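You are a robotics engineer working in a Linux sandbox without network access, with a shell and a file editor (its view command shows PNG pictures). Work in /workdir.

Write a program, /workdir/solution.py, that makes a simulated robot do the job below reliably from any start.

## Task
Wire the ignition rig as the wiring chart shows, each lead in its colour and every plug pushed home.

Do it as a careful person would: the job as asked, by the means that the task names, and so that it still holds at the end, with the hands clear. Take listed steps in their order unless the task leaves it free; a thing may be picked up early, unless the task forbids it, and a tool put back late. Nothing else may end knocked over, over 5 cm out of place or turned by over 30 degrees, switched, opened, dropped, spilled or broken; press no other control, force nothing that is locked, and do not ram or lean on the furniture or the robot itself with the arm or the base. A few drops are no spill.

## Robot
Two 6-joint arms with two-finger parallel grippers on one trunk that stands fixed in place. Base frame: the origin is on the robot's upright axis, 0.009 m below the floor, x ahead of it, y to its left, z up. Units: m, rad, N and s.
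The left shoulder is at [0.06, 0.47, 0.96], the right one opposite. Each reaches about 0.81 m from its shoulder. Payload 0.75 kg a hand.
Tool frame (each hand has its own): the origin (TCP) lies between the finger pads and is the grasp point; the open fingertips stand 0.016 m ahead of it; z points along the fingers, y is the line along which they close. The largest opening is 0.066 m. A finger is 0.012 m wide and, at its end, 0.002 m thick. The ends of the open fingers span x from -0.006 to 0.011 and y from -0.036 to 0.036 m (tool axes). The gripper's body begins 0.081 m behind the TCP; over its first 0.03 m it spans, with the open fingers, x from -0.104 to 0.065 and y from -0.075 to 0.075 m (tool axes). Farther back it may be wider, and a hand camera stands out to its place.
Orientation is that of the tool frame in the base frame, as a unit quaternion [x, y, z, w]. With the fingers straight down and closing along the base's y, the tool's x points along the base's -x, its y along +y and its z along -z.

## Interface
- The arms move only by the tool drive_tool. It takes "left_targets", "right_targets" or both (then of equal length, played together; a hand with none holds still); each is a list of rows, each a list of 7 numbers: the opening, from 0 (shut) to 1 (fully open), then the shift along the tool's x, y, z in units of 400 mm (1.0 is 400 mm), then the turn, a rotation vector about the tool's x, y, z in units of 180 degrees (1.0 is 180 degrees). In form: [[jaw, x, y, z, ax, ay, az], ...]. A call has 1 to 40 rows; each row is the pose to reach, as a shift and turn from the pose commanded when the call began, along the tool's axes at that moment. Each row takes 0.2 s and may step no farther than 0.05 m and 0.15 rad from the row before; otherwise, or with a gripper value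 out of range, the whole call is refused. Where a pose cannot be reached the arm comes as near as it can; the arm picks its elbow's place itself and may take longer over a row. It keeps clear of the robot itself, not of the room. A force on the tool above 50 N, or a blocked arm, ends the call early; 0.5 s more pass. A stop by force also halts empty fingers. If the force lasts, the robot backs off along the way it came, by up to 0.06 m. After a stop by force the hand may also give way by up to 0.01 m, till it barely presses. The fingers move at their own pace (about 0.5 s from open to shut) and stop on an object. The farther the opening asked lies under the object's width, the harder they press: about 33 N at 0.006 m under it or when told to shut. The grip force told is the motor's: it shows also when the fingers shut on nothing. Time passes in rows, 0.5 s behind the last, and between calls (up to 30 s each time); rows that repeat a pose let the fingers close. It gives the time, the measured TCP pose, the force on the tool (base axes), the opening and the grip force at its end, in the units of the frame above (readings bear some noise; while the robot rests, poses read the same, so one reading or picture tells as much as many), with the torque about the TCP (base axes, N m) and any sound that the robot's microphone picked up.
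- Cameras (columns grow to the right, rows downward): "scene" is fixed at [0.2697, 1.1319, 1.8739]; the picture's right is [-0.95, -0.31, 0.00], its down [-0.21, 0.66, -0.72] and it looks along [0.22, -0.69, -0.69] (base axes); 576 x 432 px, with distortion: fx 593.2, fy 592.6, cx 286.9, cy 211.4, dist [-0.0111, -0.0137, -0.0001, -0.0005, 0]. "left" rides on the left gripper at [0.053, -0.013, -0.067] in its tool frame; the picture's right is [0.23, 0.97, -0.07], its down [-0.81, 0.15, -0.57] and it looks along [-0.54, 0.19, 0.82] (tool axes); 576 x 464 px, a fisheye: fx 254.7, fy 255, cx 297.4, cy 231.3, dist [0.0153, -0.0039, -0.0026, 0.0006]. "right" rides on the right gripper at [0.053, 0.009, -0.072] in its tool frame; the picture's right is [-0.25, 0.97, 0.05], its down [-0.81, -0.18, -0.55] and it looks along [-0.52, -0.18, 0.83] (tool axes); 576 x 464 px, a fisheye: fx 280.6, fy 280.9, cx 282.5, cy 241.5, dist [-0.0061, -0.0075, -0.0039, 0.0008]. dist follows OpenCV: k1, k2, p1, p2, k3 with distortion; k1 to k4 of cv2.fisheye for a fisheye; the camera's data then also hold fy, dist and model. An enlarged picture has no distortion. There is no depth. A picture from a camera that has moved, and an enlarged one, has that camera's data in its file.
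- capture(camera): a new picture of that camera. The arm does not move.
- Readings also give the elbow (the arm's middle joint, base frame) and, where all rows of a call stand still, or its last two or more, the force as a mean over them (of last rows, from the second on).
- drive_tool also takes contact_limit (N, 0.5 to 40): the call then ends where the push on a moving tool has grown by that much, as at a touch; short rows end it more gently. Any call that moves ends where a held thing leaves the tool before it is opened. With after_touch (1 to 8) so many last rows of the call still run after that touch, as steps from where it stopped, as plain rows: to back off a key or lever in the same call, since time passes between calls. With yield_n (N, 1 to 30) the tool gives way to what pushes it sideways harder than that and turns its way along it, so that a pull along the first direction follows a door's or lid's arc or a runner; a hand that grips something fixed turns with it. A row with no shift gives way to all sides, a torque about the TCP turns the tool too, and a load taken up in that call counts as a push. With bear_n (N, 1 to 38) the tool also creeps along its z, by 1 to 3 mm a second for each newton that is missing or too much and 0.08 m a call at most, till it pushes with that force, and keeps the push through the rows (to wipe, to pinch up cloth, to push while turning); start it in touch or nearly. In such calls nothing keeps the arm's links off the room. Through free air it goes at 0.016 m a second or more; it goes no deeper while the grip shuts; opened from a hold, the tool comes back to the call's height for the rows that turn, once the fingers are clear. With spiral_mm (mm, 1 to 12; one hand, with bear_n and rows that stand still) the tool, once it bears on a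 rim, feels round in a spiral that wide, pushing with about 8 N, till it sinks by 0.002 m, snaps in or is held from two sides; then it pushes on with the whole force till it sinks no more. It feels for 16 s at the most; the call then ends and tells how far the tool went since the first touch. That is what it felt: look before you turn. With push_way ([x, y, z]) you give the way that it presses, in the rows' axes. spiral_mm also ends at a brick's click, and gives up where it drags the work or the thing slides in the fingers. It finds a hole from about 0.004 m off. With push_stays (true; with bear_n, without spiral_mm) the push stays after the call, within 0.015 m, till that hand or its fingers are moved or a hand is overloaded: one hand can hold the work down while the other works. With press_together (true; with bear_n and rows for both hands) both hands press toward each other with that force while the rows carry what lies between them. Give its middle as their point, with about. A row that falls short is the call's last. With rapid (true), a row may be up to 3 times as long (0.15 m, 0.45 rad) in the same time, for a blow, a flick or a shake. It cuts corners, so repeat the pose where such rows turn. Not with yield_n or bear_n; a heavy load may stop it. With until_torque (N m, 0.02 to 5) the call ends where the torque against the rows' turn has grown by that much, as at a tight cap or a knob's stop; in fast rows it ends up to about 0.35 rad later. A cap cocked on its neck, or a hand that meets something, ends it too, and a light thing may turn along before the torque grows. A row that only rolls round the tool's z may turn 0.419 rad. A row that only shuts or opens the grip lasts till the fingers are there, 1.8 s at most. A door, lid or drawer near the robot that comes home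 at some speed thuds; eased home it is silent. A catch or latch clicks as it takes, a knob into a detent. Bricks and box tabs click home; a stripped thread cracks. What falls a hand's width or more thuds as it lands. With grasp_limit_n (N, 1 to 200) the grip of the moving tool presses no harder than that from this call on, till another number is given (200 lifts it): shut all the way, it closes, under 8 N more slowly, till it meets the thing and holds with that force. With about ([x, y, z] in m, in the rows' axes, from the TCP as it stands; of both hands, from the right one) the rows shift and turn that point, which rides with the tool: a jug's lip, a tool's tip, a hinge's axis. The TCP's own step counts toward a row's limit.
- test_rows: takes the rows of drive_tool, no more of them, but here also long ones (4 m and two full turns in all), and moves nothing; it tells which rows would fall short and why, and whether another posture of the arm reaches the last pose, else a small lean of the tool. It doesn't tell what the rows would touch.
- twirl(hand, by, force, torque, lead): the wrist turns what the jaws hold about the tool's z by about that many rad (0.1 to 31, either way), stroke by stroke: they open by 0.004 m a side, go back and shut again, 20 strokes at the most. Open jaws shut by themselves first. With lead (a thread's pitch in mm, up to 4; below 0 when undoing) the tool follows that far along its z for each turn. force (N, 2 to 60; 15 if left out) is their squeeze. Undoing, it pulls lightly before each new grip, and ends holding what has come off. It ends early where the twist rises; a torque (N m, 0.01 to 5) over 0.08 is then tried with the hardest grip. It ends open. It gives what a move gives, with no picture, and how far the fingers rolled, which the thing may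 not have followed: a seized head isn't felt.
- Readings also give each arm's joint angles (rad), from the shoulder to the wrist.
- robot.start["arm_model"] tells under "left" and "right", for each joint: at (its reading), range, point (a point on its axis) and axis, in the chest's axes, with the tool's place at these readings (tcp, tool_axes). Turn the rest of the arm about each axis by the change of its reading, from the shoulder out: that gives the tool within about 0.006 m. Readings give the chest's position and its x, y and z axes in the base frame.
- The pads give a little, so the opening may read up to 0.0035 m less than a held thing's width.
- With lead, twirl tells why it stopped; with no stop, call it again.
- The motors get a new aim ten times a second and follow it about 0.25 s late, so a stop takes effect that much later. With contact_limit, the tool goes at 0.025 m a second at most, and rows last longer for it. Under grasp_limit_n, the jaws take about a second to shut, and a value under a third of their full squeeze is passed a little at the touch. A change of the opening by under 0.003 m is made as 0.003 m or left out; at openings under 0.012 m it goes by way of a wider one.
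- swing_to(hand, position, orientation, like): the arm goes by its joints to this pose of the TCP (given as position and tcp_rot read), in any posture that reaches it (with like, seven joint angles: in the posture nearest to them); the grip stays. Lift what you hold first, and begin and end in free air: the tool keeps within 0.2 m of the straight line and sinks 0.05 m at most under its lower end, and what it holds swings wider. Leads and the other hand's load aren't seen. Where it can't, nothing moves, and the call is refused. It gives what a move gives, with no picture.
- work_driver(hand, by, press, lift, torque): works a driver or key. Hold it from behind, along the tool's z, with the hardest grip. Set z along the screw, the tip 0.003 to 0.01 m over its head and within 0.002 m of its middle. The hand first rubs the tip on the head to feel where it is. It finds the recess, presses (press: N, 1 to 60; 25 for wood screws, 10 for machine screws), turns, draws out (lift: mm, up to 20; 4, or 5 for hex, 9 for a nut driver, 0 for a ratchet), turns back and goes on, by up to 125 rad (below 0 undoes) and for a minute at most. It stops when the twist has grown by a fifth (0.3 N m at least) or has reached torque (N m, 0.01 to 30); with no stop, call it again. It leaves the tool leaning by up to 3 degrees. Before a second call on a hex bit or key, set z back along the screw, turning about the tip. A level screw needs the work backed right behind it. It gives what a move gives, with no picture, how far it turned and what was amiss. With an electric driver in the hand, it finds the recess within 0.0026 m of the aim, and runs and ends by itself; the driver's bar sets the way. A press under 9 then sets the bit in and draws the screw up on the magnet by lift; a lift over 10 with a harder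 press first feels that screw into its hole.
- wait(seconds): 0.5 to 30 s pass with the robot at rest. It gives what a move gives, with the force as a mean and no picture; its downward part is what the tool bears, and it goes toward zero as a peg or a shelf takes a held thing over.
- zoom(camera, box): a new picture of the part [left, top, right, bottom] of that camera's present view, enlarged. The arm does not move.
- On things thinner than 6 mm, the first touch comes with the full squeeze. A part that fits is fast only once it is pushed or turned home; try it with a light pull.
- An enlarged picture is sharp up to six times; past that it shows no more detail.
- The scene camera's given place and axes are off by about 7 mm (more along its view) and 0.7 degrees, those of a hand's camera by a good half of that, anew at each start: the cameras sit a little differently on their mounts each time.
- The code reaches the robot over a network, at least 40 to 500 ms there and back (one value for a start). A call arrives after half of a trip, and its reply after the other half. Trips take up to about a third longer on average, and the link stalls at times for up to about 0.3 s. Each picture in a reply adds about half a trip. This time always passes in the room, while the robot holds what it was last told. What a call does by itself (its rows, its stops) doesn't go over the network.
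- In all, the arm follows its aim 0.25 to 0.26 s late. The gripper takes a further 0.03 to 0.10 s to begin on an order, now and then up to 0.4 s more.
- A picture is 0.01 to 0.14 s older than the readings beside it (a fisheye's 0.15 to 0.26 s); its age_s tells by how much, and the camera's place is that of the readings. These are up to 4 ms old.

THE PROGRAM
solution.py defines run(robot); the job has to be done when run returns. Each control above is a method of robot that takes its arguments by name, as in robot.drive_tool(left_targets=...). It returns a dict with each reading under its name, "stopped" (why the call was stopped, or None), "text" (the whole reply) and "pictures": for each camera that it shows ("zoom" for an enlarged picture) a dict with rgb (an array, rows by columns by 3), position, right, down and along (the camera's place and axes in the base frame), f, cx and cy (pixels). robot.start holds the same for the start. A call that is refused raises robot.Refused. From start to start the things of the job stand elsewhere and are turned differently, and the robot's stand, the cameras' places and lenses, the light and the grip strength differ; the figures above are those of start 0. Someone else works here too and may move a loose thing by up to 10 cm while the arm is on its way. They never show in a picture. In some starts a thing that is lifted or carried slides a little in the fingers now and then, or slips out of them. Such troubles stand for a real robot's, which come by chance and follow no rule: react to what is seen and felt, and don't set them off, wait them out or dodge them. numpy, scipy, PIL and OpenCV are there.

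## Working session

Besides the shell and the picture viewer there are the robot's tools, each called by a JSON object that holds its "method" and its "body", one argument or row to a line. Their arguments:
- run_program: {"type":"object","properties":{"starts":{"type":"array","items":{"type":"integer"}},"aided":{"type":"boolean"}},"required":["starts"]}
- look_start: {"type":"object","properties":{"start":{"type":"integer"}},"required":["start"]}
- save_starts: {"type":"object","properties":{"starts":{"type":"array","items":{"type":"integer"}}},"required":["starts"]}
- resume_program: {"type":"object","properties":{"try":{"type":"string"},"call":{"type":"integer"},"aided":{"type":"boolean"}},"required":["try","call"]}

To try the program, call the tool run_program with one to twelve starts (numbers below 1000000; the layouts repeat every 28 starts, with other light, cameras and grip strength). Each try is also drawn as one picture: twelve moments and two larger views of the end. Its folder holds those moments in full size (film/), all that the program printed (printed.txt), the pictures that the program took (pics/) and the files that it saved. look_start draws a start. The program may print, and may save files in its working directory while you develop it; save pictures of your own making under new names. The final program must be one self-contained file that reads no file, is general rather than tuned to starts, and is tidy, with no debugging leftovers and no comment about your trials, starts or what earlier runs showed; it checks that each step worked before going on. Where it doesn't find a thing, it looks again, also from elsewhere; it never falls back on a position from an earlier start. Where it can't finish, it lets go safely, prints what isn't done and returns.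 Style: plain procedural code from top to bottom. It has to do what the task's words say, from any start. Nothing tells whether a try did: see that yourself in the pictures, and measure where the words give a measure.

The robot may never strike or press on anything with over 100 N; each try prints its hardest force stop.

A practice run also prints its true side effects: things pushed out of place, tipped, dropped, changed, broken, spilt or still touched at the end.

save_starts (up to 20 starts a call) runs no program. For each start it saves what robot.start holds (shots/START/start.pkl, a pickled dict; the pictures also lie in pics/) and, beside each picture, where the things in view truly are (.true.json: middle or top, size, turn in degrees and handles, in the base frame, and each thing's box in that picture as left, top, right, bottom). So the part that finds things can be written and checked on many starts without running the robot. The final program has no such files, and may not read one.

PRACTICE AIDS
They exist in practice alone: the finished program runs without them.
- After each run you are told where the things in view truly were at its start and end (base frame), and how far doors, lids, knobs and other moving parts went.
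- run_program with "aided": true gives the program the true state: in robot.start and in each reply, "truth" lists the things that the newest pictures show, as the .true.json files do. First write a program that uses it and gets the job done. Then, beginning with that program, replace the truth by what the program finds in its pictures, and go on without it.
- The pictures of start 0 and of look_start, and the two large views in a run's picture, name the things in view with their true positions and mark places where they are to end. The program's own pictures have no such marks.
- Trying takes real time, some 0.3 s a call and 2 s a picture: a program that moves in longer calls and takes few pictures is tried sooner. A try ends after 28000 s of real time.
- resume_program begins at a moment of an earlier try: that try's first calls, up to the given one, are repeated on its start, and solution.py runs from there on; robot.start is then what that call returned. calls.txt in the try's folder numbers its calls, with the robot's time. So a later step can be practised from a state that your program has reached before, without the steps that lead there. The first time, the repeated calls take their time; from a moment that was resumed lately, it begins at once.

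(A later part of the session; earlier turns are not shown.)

```bash
cd /workdir && cat src/55_*.py src/60_*.py src/85_*.py src/90_*.py
```

```text
# ---------------------------------------------------------------- keeping clear

# The rig's parts as upright blocks: middle x and y, half length and width, radius of the corners, top.
BLOCKS = np.array([(-67.5, 0, 143, 201, 0, 22), (0, 0, 67, 187, 0, 104), (46, 0, 14, 180, 0, 114),
                   (-46, 0, 14, 180, 0, 114), (-162.5, 158.6, 32, 25, 0, 73), (-148.4, 71.6, 0, 0, 37, 120),
                   (-148.4, -46.1, 0, 0, 43, 114), (-198, -46.1, 10, 17, 0, 72), (-148.4, -108, 10, 20, 0, 70),
                   *[(x * 1000, y * 1000, 0, 0, 8, z * 1000) for x, y, z in SOCKETS.values()]]) / 1000

# Balls (x, y, z and radius) that fill a finger, with y counted from its pad, and the rest of the hand.
FINGER = np.array([(-4, 1.5, 14, 2.5), (2.5, 1.5, 14, 2.5), (9, 1.5, 14, 2.5), (-7, 2.5, 5, 3.5), (2, 2.5, 5, 3.5),
                   (11, 2.5, 5, 3.5), (-10, 3, -6, 4.5), (2, 4, -6, 5), (13, 3, -6, 4.5), (-14, 4, -19, 6),
                   (1, 6, -19, 7), (16, 4, -19, 6), (-18, 5, -33, 8), (0, 8, -33, 10), (19, 5, -33, 8),
                   (-21, 8, -47, 11), (0, 10, -47, 13), (21, 8, -47, 11), (-14, 10, -63, 18), (14, 10, -63, 18)]) / 1000
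PALM = np.array([*[(x, y, -89, 18) for x in (-6, 6) for y in range(-64, 65, 16)], (-45, 0, -125, 24),
                 *[(x, y, z, 19) for x, z in ((-72, -120), (-100, -112), (-108, -132)) for y in (-9, 9)],
                 (32, 0, -100, 16), (0, 0, -125, 38), (0, 0, -160, 36), (0, 0, -200, 42)]) / 1000

# A lead's length, how long it hangs, and the length over which it bends under its plug's weight.
LEADS = {"red": (0.32, 0.245, 0.05), "blue": (0.245, 0.215, 0.08), "yellow": (0.255, 0.248, 0.04),
         "green": (0.3, 0.292, 0.04)}


def hand_balls(hand):
    """The balls that fill a hand and its camera, in the tool frame."""
    finger = FINGER + [0, max(arms[hand]["jaw"], arms[hand]["opening"]) / 2, 0, 0]
    return np.vstack([finger, finger * [1, -1, 1, 1], PALM, [*placed(mount_of(hand), -UP * 0.013), 0.017]])


def balls(hand, q):
    """Middles and radii of the balls that fill a hand and its forearm."""
    elbow, wrist, _ = chain(hand, q + arms[hand]["errors"][:6])
    parts = hand_balls(hand)
    forearm = wrist[..., None, :] + (elbow - wrist)[..., None, :] * np.linspace(0.12, 1, 8)[:, None]
    return np.concatenate([placed(tool_pose(hand, q), parts[:, :3]), forearm], axis=-2), np.append(parts[:, 3], [0.042] * 8)


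def room_at(points, plugged=None):
    """How far points are from the bench, the rig, its plugs, the chart and the robot's trunk."""
    plugs = [(*SOCKETS[name][:2], 0, 0, plug["radius"], SOCKETS[name][2] + plug["length"] - plug["pin"] - 0.004)
             for name in plugged or job["plugged"] for plug in [PLUGS[plug_for(name)]]]
    blocks = np.vstack([BLOCKS, *plugs]) * size()
    local = (points - job["rig"][:3]) @ about(2, job["rig"][3])
    x, y, z = np.moveaxis(local, -1, 0)
    chart = np.maximum.reduce([0.11 - x + 0.25 * z, -y, z - 0.33])
    trunk = np.maximum(points[..., 0] - 0.17, points[..., 2] - 0.86)
    room = np.minimum(np.minimum.reduce([z, chart, trunk]), 0.09)
    near = (z < 0.27) & (np.abs(y) < 0.3) & (np.abs(x + 0.07) < 0.25)
    beside = length(np.maximum(np.abs(local[near][:, None, :2] - blocks[:, :2]) - blocks[:, 2:4], 0)) - blocks[:, 4]
    above = z[near][:, None] - blocks[:, 5]
    away = np.hypot(np.maximum(beside, 0), np.maximum(above, 0)) + np.minimum(np.maximum(beside, above), 0)
    room[near] = np.minimum(room[near], away.min(axis=1))
    return room


def apart(middles, radii, others, other_radii):
    """The least distance between two sets of balls."""
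    squares = (np.sum(middles ** 2, axis=-1)[..., None] + np.sum(others ** 2, axis=-1)[..., None, :]
               - 2 * middles @ np.swapaxes(others, -1, -2))
    return np.min(np.sqrt(np.abs(squares)) - radii[:, None] - other_radii, axis=(-1, -2), initial=1.0)


def room_for(hand, q):
    middles, radii = balls(hand, q)
    return (room_at(middles) - radii).min(axis=-1)


def held_pose(hand, q=None):
    return tool_pose(hand, q) @ arms[hand]["holds"]["pose"]


def tail_of(kind, T):
    """Where the lead leaves a plug, and which way."""
    return placed(T, -UP * measure(kind, "length")), -T[..., :3, 2]


def holders():
    return [hand for hand in HANDS if arms[hand]["holds"]]


def lead_ends(postures):
    """The tails of the lead in work, for its plugs that are in a hand or in a socket."""
    return ([tail_of(arms[hand]["holds"]["kind"], held_pose(hand, postures.get(hand))) for hand in holders()]
            + [tail_of(plug_for(name), seat_of(name)) for name in job["sockets"] if name in job["plugged"]])


def hanging_end(end):
    """About where a lead that hangs from one tail has its other."""
    (place, way), (_, reach, bend) = end, LEADS[job["colour"]]
    half = angle_between(way, -UP)[..., None] / 2
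    drop = reach * size() - 2 * bend * (1 - np.cos(half))
    return place + unit(way * [1, 1, 0]) * 2 * bend * np.sin(half) - UP * drop, UP


def bow_length(ends, handle):
    (a, from_a), (b, from_b) = ends
    return (length(b - a) + length(b - a + (from_b - from_a) * np.asarray(handle)[..., None])) / 2 + handle


def bow(colour, ends):
    """Points along a lead that bows from one tail to the other."""
    (a, from_a), (b, from_b) = ends
    handle = 0.05
    for _ in range(6):
        handle = np.maximum(handle + 0.8 * (LEADS[colour][0] * size() - bow_length(ends, handle)), 0.02)
    corners = np.stack(np.broadcast_arrays(a, a + from_a * handle[..., None], b + from_b * handle[..., None], b), axis=-2)
    t = np.linspace(0, 1, 19)[:, None]
    return np.hstack([(1 - t) ** 3, 3 * t * (1 - t) ** 2, 3 * t * t * (1 - t), t ** 3]) @ corners


def arch(socket):
    """Points along a socket's lead when both its plugs are home."""
    colour, partner = lead_of(socket)
    return bow(colour, [tail_of(plug_for(name), seat_of(name)) for name in (socket, partner)])


def lead_from(ends):
    """Points along the lead in work when it has these ends, with its plug if one hangs free."""
    if len(ends) == 2:
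        return bow(job["colour"], ends)
    place, way = hanging_end(ends[0])
    place = place + job["hangs off"]
    return np.concatenate([bow(job["colour"], [ends[0], (place, way)]), place[..., None, :] - UP * [[0.025], [0.05]]],
                          axis=-2)


def past_palm(hand, q, lead):
    """How far a lead passes from the body of a hand, on which it could get caught."""
    middles, radii = balls(hand, q)
    return apart(middles[..., 2 * len(FINGER):, :], radii[2 * len(FINGER):], lead, 0)


def room_for_both(postures, hands=None):
    """The room that the arms have from things and from each other, and the slack of the lead they hold."""
    hands = hands or list(postures)
    rooms = [room_for(hand, postures[hand]) for hand in hands]
    rooms += [room_at(held_pose(hand, postures[hand])[..., None, :3, 3])[..., 0] for hand in hands if arms[hand]["holds"]]
    postures = {hand: postures.get(hand, arms[hand]["q"]) for hand in HANDS}
    rooms.append(apart(*balls("left", postures["left"]), *balls("right", postures["right"])) - 0.005)
    ends = lead_ends(postures)
    for k, hand in enumerate(holders()):
        if hand in hands:
            rooms.append(unwound(hand, postures[hand], unit(ends[1 - k][0] - ends[k][0]) if len(ends) == 2 else -UP))
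            rooms.append(past_palm(hand, postures[hand], lead_from(ends)) + 0.005)
            if len(ends) == 2:
                rooms.append(LEADS[job["colour"]][0] * size() - bow_length(ends, 0.055))
    return np.minimum.reduce(np.broadcast_arrays(*rooms))


def unwound(hand, q, onward):
    """How far a lead that runs on this way is from passing to the pin's side and winding round the fingers."""
    pin_side = tool_pose(hand, q)[..., :3, 0] * np.sign(arms[hand]["holds"]["pose"][0, 2])
    return 0.1 * (0.6 - np.sum(onward * pin_side, axis=-1))


def room_from_leads(hand, q):
    """The room that an arm has from the leads on the rig and from one that only the other hand holds."""
    middles, radii = balls(hand, q)
    leads = job["leads"]
    if arms[hand]["holds"]:
        middles = np.concatenate([middles, placed(held_pose(hand, q), -UP * [[0.005], [0.025]])], axis=-2)
        radii = np.append(radii, [0.005, 0.01])
    elif holders():
        leads = np.vstack([leads, lead_from(lead_ends({}))])
    return apart(middles, radii, leads, 0.004)


def room_for_lead(ends):
    """The room that the rig and its leads leave round the lead in work."""
    points = lead_from(ends)
    points[..., 2] = np.maximum(points[..., 2], bench() + 0.06)
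    return np.minimum(room_at(points).min(axis=-1), apart(points, np.zeros(points.shape[-2]), job["leads"], 0))


def route_cost(stops):
    """What a route through these postures costs: a little for its length and much for any lack of room."""
    ways = {hand: np.vstack([way_between(hand, a[hand], b[hand], np.linspace(0, 1, 25))
                             for a, b in zip(stops, stops[1:])]) for hand in stops[0]}
    room = room_for_both(ways)
    cost = 500 * max(min(0.02, room[0], room[-1]) - 0.002 - room.min(), 0)
    for hand, way in ways.items():
        steps = length(np.diff(tool_pose(hand, way)[:, :3, 3], axis=0)) + 0.05 * length(np.diff(way, axis=0))
        cost += steps @ (1 + 300 * np.maximum(0.03 - room_from_leads(hand, way[1:]), 0))
        if arms[hand]["holds"]:
            margin = 0.06 / len(lead_ends({}))
            cost += steps @ (100 * np.maximum(margin - room_for_lead(lead_ends(ways))[1:], 0))
    return cost, room.min() > min(0.006, room[0] - 0.002, room[-1] - 0.002)


def travel(goals, pace=1.0):
    """Take one hand or both to these postures by a route that keeps clear of things."""
    start = {hand: arms[hand]["q"] for hand in goals}
    best = [start, goals]
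    cost, clear = route_cost(best)
    direct = sum(length(gap(tool_pose(hand), tool_pose(hand, q))[:3]) + 0.05 * length(q - start[hand])
                 for hand, q in goals.items())
    if direct < 0.008:
        return
    random = job["chance"]
    for attempt in range(400):
        if clear and cost < direct * 1.1 + 0.02 + attempt * 0.005:
            break
        stops, scatter = best[1:-1], 0.03
        if attempt % 2 == 0 or not stops:
            stops, scatter = [{hand: way_between(hand, start[hand], q, [np.clip(share + random.normal(0, 0.15), 0, 1)])[0]
                               for hand, q in goals.items()} for share in ([0.5], [0.15, 0.85])[attempt % 4 // 2]], 0.07
        stops = [{hand: joints_for(hand, shifted(tool_pose(hand, q), random.normal(UP * (scatter - 0.03) * 1.5, scatter)))
                  for hand, q in stop.items()} for stop in stops]
        if all(ease_of(hand, q) > 0 for stop in stops for hand, q in stop.items()):
            other_cost, other_clear = route_cost([start, *stops, goals])
            if other_cost < cost:
                best, cost, clear = [start, *stops, goals], other_cost, other_clear
    if not clear:
        raise Trouble("no clear way was found for the arms")
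    for stop in best[1:]:
        move(stop, pace)


def merits(hand, poses, least):
    """Postures for choices (first axis) of several stages (second axis), and how good each choice is."""
    q = joints_for(hand, poses)
    ease = ease_of(hand, q).min(axis=1)
    merit = np.full(len(q), -np.inf)
    able = (ease > 0) & (np.ptp(q, axis=1).max(axis=1) < 1.5)
    if able.any():
        room = (room_for(hand, q[able]) - least).min(axis=1)
        merit[able] = np.where(room > 0, 3 * room / (np.abs(room) + 0.005) + np.minimum(ease[able], 0.35) * 4
                               + 40 * np.minimum(room_from_leads(hand, q[able]), 0.03).mean(axis=1)
                               - 0.1 * length(q[able, 0] - arms[hand]["q"]), -np.inf)
    return q, merit


def from_other_arm(hand, q):
    """What it takes from the merit of some choices that they come near the other arm."""
    room = apart(*balls(hand, q), *balls(OTHER[hand], arms[OTHER[hand]]["q"])).min(axis=1)
    return np.where(room > 0.015, 60 * np.minimum(room - 0.04, 0), -np.inf)


def best_of(merit, what):
    """The best choice; after setbacks, one of the better ones."""
    if not np.isfinite(merit).any():
        raise Trouble("there is no room to " + what)
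    return np.argmax(merit + job["chance"].normal(0, 0.1 * min(job["setbacks"], 4), np.shape(merit)))


def travel_to_best(hand, q, merit, what, pace=1.0):
    """Take a hand to the best of some postures, with the way there taken into account."""
    choices, rest = [], merit.copy()
    while len(choices) < 12 and np.isfinite(rest).any():
        choices.append(rest.argmax())
        rest[length(q - q[choices[-1]]) < 0.7] = -np.inf
    costs = [min(route_cost([{hand: arms[hand]["q"]}, {hand: q[k]}])[0], 25) for k in choices]
    travel({hand: q[choices[best_of(merit[choices] - 0.3 * np.array(costs), what)]]}, pace)


# ---------------------------------------------------------------- getting ready

def gaze(hand, eye, target, back):
    """The tool pose whose camera stands at eye and sees the target past the fingertips."""
    R = axes(np.asarray(target) - eye, back) @ about(1, 0.2)
    return pose(R, eye - R @ mount_of(hand)[:3, 3])


def rest_posture(hand):
    return joints_for(hand, pose(axes(-UP, [-1, 0, 0]), [0.33, 0.42 * SIDE[hand], 1.1]))


def begin(robot):
    """Take over both arms from where they start."""
    start = robot.start
    job.clear()
    job.update(robot=robot, rig=np.array([0.55, 0, 0.74, 0, 1]), plugged=[], loose=set(), sightings=[], sockets=[],
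               lying=[], leads=np.zeros((0, 3)), setbacks=0, chance=np.random.default_rng(0),
               doubt=np.diag(np.concatenate([RIG_SPREAD, ERROR_SPREAD, ERROR_SPREAD]) ** 2))
    for hand in HANDS:
        model, lens = start["arm_model"][hand], start["pictures"][hand]
        arms[hand] = dict(shoulder=np.round(np.add(start["chest position"], model["point"][1]), 3), lens=lens,
                          range=np.array(model["range"])[JOINTS], errors=np.zeros(14), trim=np.zeros((2, 6)),
                          jaw=JAW_SPAN, holds=None)
    take_readings(start)
    for hand in HANDS:
        arms[hand]["mount"] = np.linalg.inv(tool_pose(hand)) @ given_pose(arms[hand]["lens"])
    for hand in HANDS:
        swing(hand, rest_posture(hand))


def find_rig():
    """Look over the bench, from several places if need be, until the rig is recognised."""
    for hand, eye in (("left", (0.33, 0.1, 1.17)), ("right", (0.33, -0.1, 1.17)), ("left", (0.42, 0.25, 1.2)),
                      ("right", (0.42, -0.25, 1.2))):
        target = np.array([0.52, eye[1] / 3, 0.85])
        move({OTHER[hand]: rest_posture(OTHER[hand])})
        move_to(hand, gaze(hand, np.array(eye), target, [-1, 0, 0]))
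        view = look(hand, target, 1.0)
        job["rig"] = job["spotted"] = spot_rig(view)
        if calibrate(view):
            return
    raise Trouble("the rig was not found")


def calibrate_arm(hand):
    """Look at the rig with the wrist turned in many ways."""
    s = SIDE[hand]
    move({OTHER[hand]: rest_posture(OTHER[hand])})
    good = 0
    for x, y, z, back in ((0.3, 0.05, 1.08, 2.2), (0.22, 0.15, 1.02, 3.3), (0.32, 0.3, 1.05, 3.2),
                          (0.45, 0.33, 1.1, 1.6), (0.53, 0.2, 1.12, 0.9), (0.45, 0.1, 1.14, 0.4),
                          (0.4, 0.1, 1.12, 2.0), (0.36, 0.1, 1.1, 4.0), (0.27, 0.2, 1.12, 2.6),
                          (0.4, 0.25, 1.15, 2.4), (0.25, 0.0, 1.1, 3.0), (0.48, 0.25, 1.15, 1.3)):
        target = on_rig([-0.09, 0.02 * s, 0.1])
        T = gaze(hand, np.array([x, y * s + target[1] / 2, z]), target, heading(back * s))
        if good < 8 and ease_of(hand, joints_for(hand, T)) > 0:
            move_to(hand, T)
            good += calibrate(look(hand, target, 0.75))
    if good < 4:
        raise Trouble("the %s arm could not be calibrated" % hand)


def follow_rig(hand):
    """See that the rig is where it was, and take its new place if it has been moved."""
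    target, before = on_rig([-0.07, 0, 0.1]), job["rig"]
    for bearing in (0, -0.8, 0.6):
        watch(hand, target, 0.16, 0.32, heading(bearing * SIDE[hand]))
        view = look(hand, target, 0.85)
        spread = camera_spread(view) + spread_of(view["pose"], (0.015, 0.015, 0), (0, 0, 0.05))
        found = []
        for guess in (before, np.append(spot_rig(view)[:4], size())):
            job["rig"], located = guess, dict(view)
            count = len(locate(located, spread))
            seen = view["pose"] @ np.linalg.inv(located["pose"]) @ rig_frame()
            found.append((count, np.array([*seen[:2, 3], bench(), np.arctan2(seen[1, 0], seen[0, 0]), size()])))
        count, now = found[found[1][0] > found[0][0] + 2]
        job["rig"] = now if count > 7 and length((now - before) * [1, 1, 0, 0.15, 0]) > 0.018 else before
        if count > 7:
            return
    raise Trouble("the rig is not seen")


# ---------------------------------------------------------------- planning

GRIP_ANGLES = np.radians([43, 48, 58, 65, 72])  # between the fingers and the pin


def ways_past_others(hand, socket):
    """The merit of each grip angle and turn at a socket of the bare rig, and what each lead in place takes from it."""
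    kind = plug_for(socket)
    bare, losses = np.zeros((len(GRIP_ANGLES), len(TURNS))), np.zeros((len(WIRING), len(GRIP_ANGLES), len(TURNS)))
    as_it_is = dict(arms[hand])
    for k, angle in enumerate(GRIP_ANGLES):
        arms[hand].update(jaw=0, opening=2 * measure(kind, "radius") + 0.004,
                          holds=dict(kind=kind, pose=plug_in_hand(kind, angle)))
        q, merit = ways_in(hand, socket)
        bare[k] = merit - 25 * (angle - (0.82 if kind == "long" else 1.15)) ** 2 - 9 * (kind != "long" and angle < 1)
        able = np.isfinite(merit)
        middles, radii = balls(hand, q[able])
        for n, (_, *sockets) in enumerate(WIRING):
            if socket not in sockets and able.any():
                room = ((room_at(middles, sockets) - radii).min(axis=-1) - ROOM_TO_PLUG).min(axis=1)
                from_lead = apart(middles, radii, arch(sockets[0]), 0.004).min(axis=1)
                losses[n, k, able] = (np.where(room > 0, 400 * np.maximum(0.005 - room, 0), np.inf)
                                      + 100 * np.maximum(0.025 - from_lead, 0))
    arms[hand] = as_it_is
    return bare, losses


def plan_wiring():
    """The order of the leads, with the hand and the grip angle for each socket, that leaves the hands most room."""
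    ways = {(hand, socket): ways_past_others(hand, socket) for hand in HANDS for socket in SOCKETS}
    plans = {frozenset(): (0, [])}
    for _ in WIRING:
        longer = {}
        for done, (cost, steps) in plans.items():
            for n in set(range(len(WIRING))) - done:
                colour, *sockets = WIRING[n]
                ends = [[], []]
                for k, socket in enumerate(sockets):
                    for hand in HANDS:
                        bare, losses = ways[hand, socket]
                        merit = with_twist(bare - losses[list(done)].sum(axis=0)).max(axis=1)
                        ends[k].append(dict(hand=hand, socket=socket, kind=plug_for(socket), merit=merit.max(),
                                            angle=GRIP_ANGLES[merit.argmax()]))
                for second in ends[0]:
                    for first in ends[1]:
                        total = (cost + sum(np.exp(1.5 - max(end["merit"], -9) / 2) for end in (first, second))
                                 - 0.3 * (first["kind"] == "bullet") * len(done)
                                 + (first["hand"] == second["hand"]) * (0.3 if colour == "red" else 3))
                        if total < longer.get(done | {n}, [np.inf])[0]:
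                            longer[done | {n}] = (total, steps + [(colour, first, second)])
        plans = longer
    return plans.popitem()[1][1]


# ---------------------------------------------------------------- the job

BESIDE_RIG = [(-0.08, 0.33), (-0.24, 0.33), (-0.29, 0.06), (0.03, 0.33), (-0.14, 0.48), (-0.29, -0.1), (-0.3, 0.45)]


def survey(hand, target):
    """The plugs that lie on the bench round a place."""
    out = (target - arms[hand]["shoulder"]) * [1, 1, 0]
    travel({OTHER[hand]: rest_posture(OTHER[hand])})
    set_jaw(hand, JAW_SPAN)
    try:
        watch(hand, target, max(0.05, length(out) - 0.52), 0.33)
    except Trouble:
        return []
    return plugs_on_bench(look(hand, target, 0.7), target)


def find_plug():
    """Look round the rig for a plug of the lead in work that a hand can take: gives hand, plug and plugs near it."""
    colour = job["colour"]
    hands = HANDS[::1 if SOCKETS[job["sockets"][1]][1] > 0 else -1]
    spots = [BESIDE_RIG[{"red": 0, "blue": 2}.get(colour, 1)]] + BESIDE_RIG
    places = [(hand, on_rig([x, y * SIDE[hand], 0])) for x, y in spots for hand in hands]
    if colour == "red":
        places.insert(1, (hands[0], on_rig([0.03, 0.33 * SIDE[hands[0]], 0])))
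    for hand, plug in job["lying"]:
        if plug["colour"] == colour:
            places.insert(0 if hand == hands[0] else 3, (hand, grip_point(plug)))
    travel({hands[1]: rest_posture(hands[1])})
    follow_rig(hands[0])
    for hand, target in places:
        plugs = survey(hand, target)
        rated = [(grasp_merits(hand, plug, plugs)[1].max(), plug) for plug in plugs if plug["colour"] == colour]
        merit, plug = max(rated, key=lambda item: item[0], default=(-np.inf, None))
        job["lying"] = ([(hand, other) for other in plugs if other is not plug]
                        + [item for item in job["lying"] if length(grip_point(item[1]) - target) > 0.2])
        if np.isfinite(merit):
            return hand, plug, plugs
    raise Trouble("no %s lead was found" % colour)


def next_step(first, second):
    """Do what comes next for a lead, by what the hands hold and what is plugged in."""
    standing = sorted((part for part in (first, second) if part["socket"] in job["plugged"]),
                      key=lambda part: part["socket"] not in job["loose"])
    part = standing[0] if standing and not holders() else second if first in standing else first
    hand, socket = part["hand"], part["socket"]
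    job["parts"] = {hand: part, OTHER[hand]: second if second["hand"] != hand else dict(second, socket=None)}
    if standing and not holders():
        take_seated(hand, socket)
        if len(standing) == 2:
            seat(hand, socket, *as_it_stands(hand, socket))
        else:
            draw_out(hand, socket)
    elif not holders():
        pick_up(*find_plug())
    elif len(holders()) == 2:
        if not sits_well(hand):
            let_hang()
            raise Trouble("a plug does not sit well in the hand")
        plug_in(hand, socket, bring_both(hand, socket))
    elif standing and holders() == [hand] and sits_well(hand):
        plug_in(hand, socket, bring_one(hand, socket))
    elif not standing and sits_well(holders()[0]):
        take_hanging(OTHER[holders()[0]])
    else:
        hand_over(OTHER[holders()[0]])


def recover():
    """After a setback: take the empty hands out of the way and see what the others hold."""
    wait(1)
    for hand in HANDS:
        if not arms[hand]["holds"] or arms[hand]["opening"] < 0.001:
            let_go(hand, 0.01)
            travel({hand: rest_posture(hand)})
    for hand in holders():
        check_hold(hand)
        if sunk(held_pose(hand)[None, :3, 3])[0]:
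            draw_out(hand, min(job["sockets"], key=lambda socket: length(seat_of(socket)[:3, 3] - held_pose(hand)[:3, 3])))


def free_hands():
    """Put down whatever the hands hold and take them away from the rig."""
    for attempt in range(4):
        try:
            if len(holders()) == 2 and attempt < 2:
                let_hang()
            for hand in holders():
                lay_down(hand) if attempt < 3 else let_go(hand, 0.02)
            for hand in HANDS:
                travel({hand: rest_posture(hand)})
            return
        except (Trouble, job["robot"].Refused) as trouble:
            note(trouble)


def is_wired(*sockets):
    return all(socket in job["plugged"] and socket not in job["loose"] for socket in sockets)


def turn_to(colour, sockets):
    """Make a lead the one in work; the others on the rig are things to keep clear of."""
    leads = [arch(a) for _, a, b in WIRING if {a, b} <= set(job["plugged"]) - set(sockets)]
    job.update(colour=colour, sockets=sockets, leads=np.reshape(leads, (-1, 3)), setbacks=0)


def wire(colour, first, second):
    """Put one lead in, with some patience for setbacks."""
    turn_to(colour, [first["socket"], second["socket"]])
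    recovered = 0
    for _ in range(20):
        try:
            if recovered < job["setbacks"]:
                recovered = job["setbacks"]
                recover()
            if is_wired(*job["sockets"]) or job["setbacks"] > 5:
                break
            next_step(first, second)
        except (Trouble, job["robot"].Refused) as trouble:
            note(trouble)
    free_hands()
    turn_to(None, [])


def state_of(hand, camera, socket):
    """What a camera sees at a socket: a plug that is "home" or "loose", an "empty" hole, or nothing for sure."""
    kind, home = plug_for(socket), seat_of(socket)
    view = dict(look_at_plug(hand, dict(kind=kind, pose=home), 0.015)[0], pose=camera)
    T, fit = best_fit([view], kind, [shifted(home, UP * z) for z in (0, 0.004, 0.008, 0.013)],
                      spread_of(home, (0.001, 0.001, 0.005), 0.03), 0.003)
    if fit > 0.55 and T[2, 3] < home[2, 3] + 0.0015:
        return "home"
    if fit > 0.7:
        return "loose"
    points, tangents = ring(HOLES[kind])
    return "empty" if outline_shift(view, *outline(view, on_rig(points + SOCKETS[socket]), tangents @ rig_frame()[:3, :3].T))[1] > 0.7 else None


def inspect():
    """Look at the plugs from several sides until each has been seen to be home; note those that are loose or out."""
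    states = {socket: [] for socket in job["plugged"]}
    for hand, bearing in (("left", -1.2), ("right", 1.2), ("left", -0.3), ("right", 0.3), ("left", -1.8), ("right", 1.8)):
        doubtful = [socket for socket in states if "home" not in states[socket]]
        if not doubtful:
            break
        try:
            travel({OTHER[hand]: rest_posture(OTHER[hand])})
            set_jaw(hand, JAW_SPAN)
            watch(hand, on_rig(np.mean([SOCKETS[socket] for socket in doubtful], axis=0)), 0.27, 0.17, heading(bearing))
            view = look(hand, on_rig([-0.07, 0, 0.1]), 0.75)
            if len(locate(view)) > 4:
                for socket in doubtful:
                    states[socket].append(state_of(hand, view["pose"], socket))
        except (Trouble, job["robot"].Refused) as trouble:
            note(trouble)
    job["plugged"] = [socket for socket, seen in states.items() if "home" in seen or "loose" in seen or "empty" not in seen]
    job["loose"] = {socket for socket, seen in states.items() if "loose" in seen and "home" not in seen}
    free_hands()


def note(trouble):
    job["setbacks"] += 1
    print("Setback: %s." % trouble)


def run(robot):
    try:
        begin(robot)
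        find_rig()
        for hand in HANDS:
            calibrate_arm(hand)
        plan = plan_wiring()
        for _ in range(3):
            open_steps = [step for step in plan if not is_wired(step[1]["socket"], step[2]["socket"])]
            if not open_steps:
                break
            for step in open_steps:
                wire(*step)
            inspect()
    except (Trouble, robot.Refused) as trouble:
        note(trouble)
    for colour, a, b in WIRING:
        if not is_wired(a, b):
            print("Not done: the %s lead from the %s to the %s." % (colour, a, b))
```

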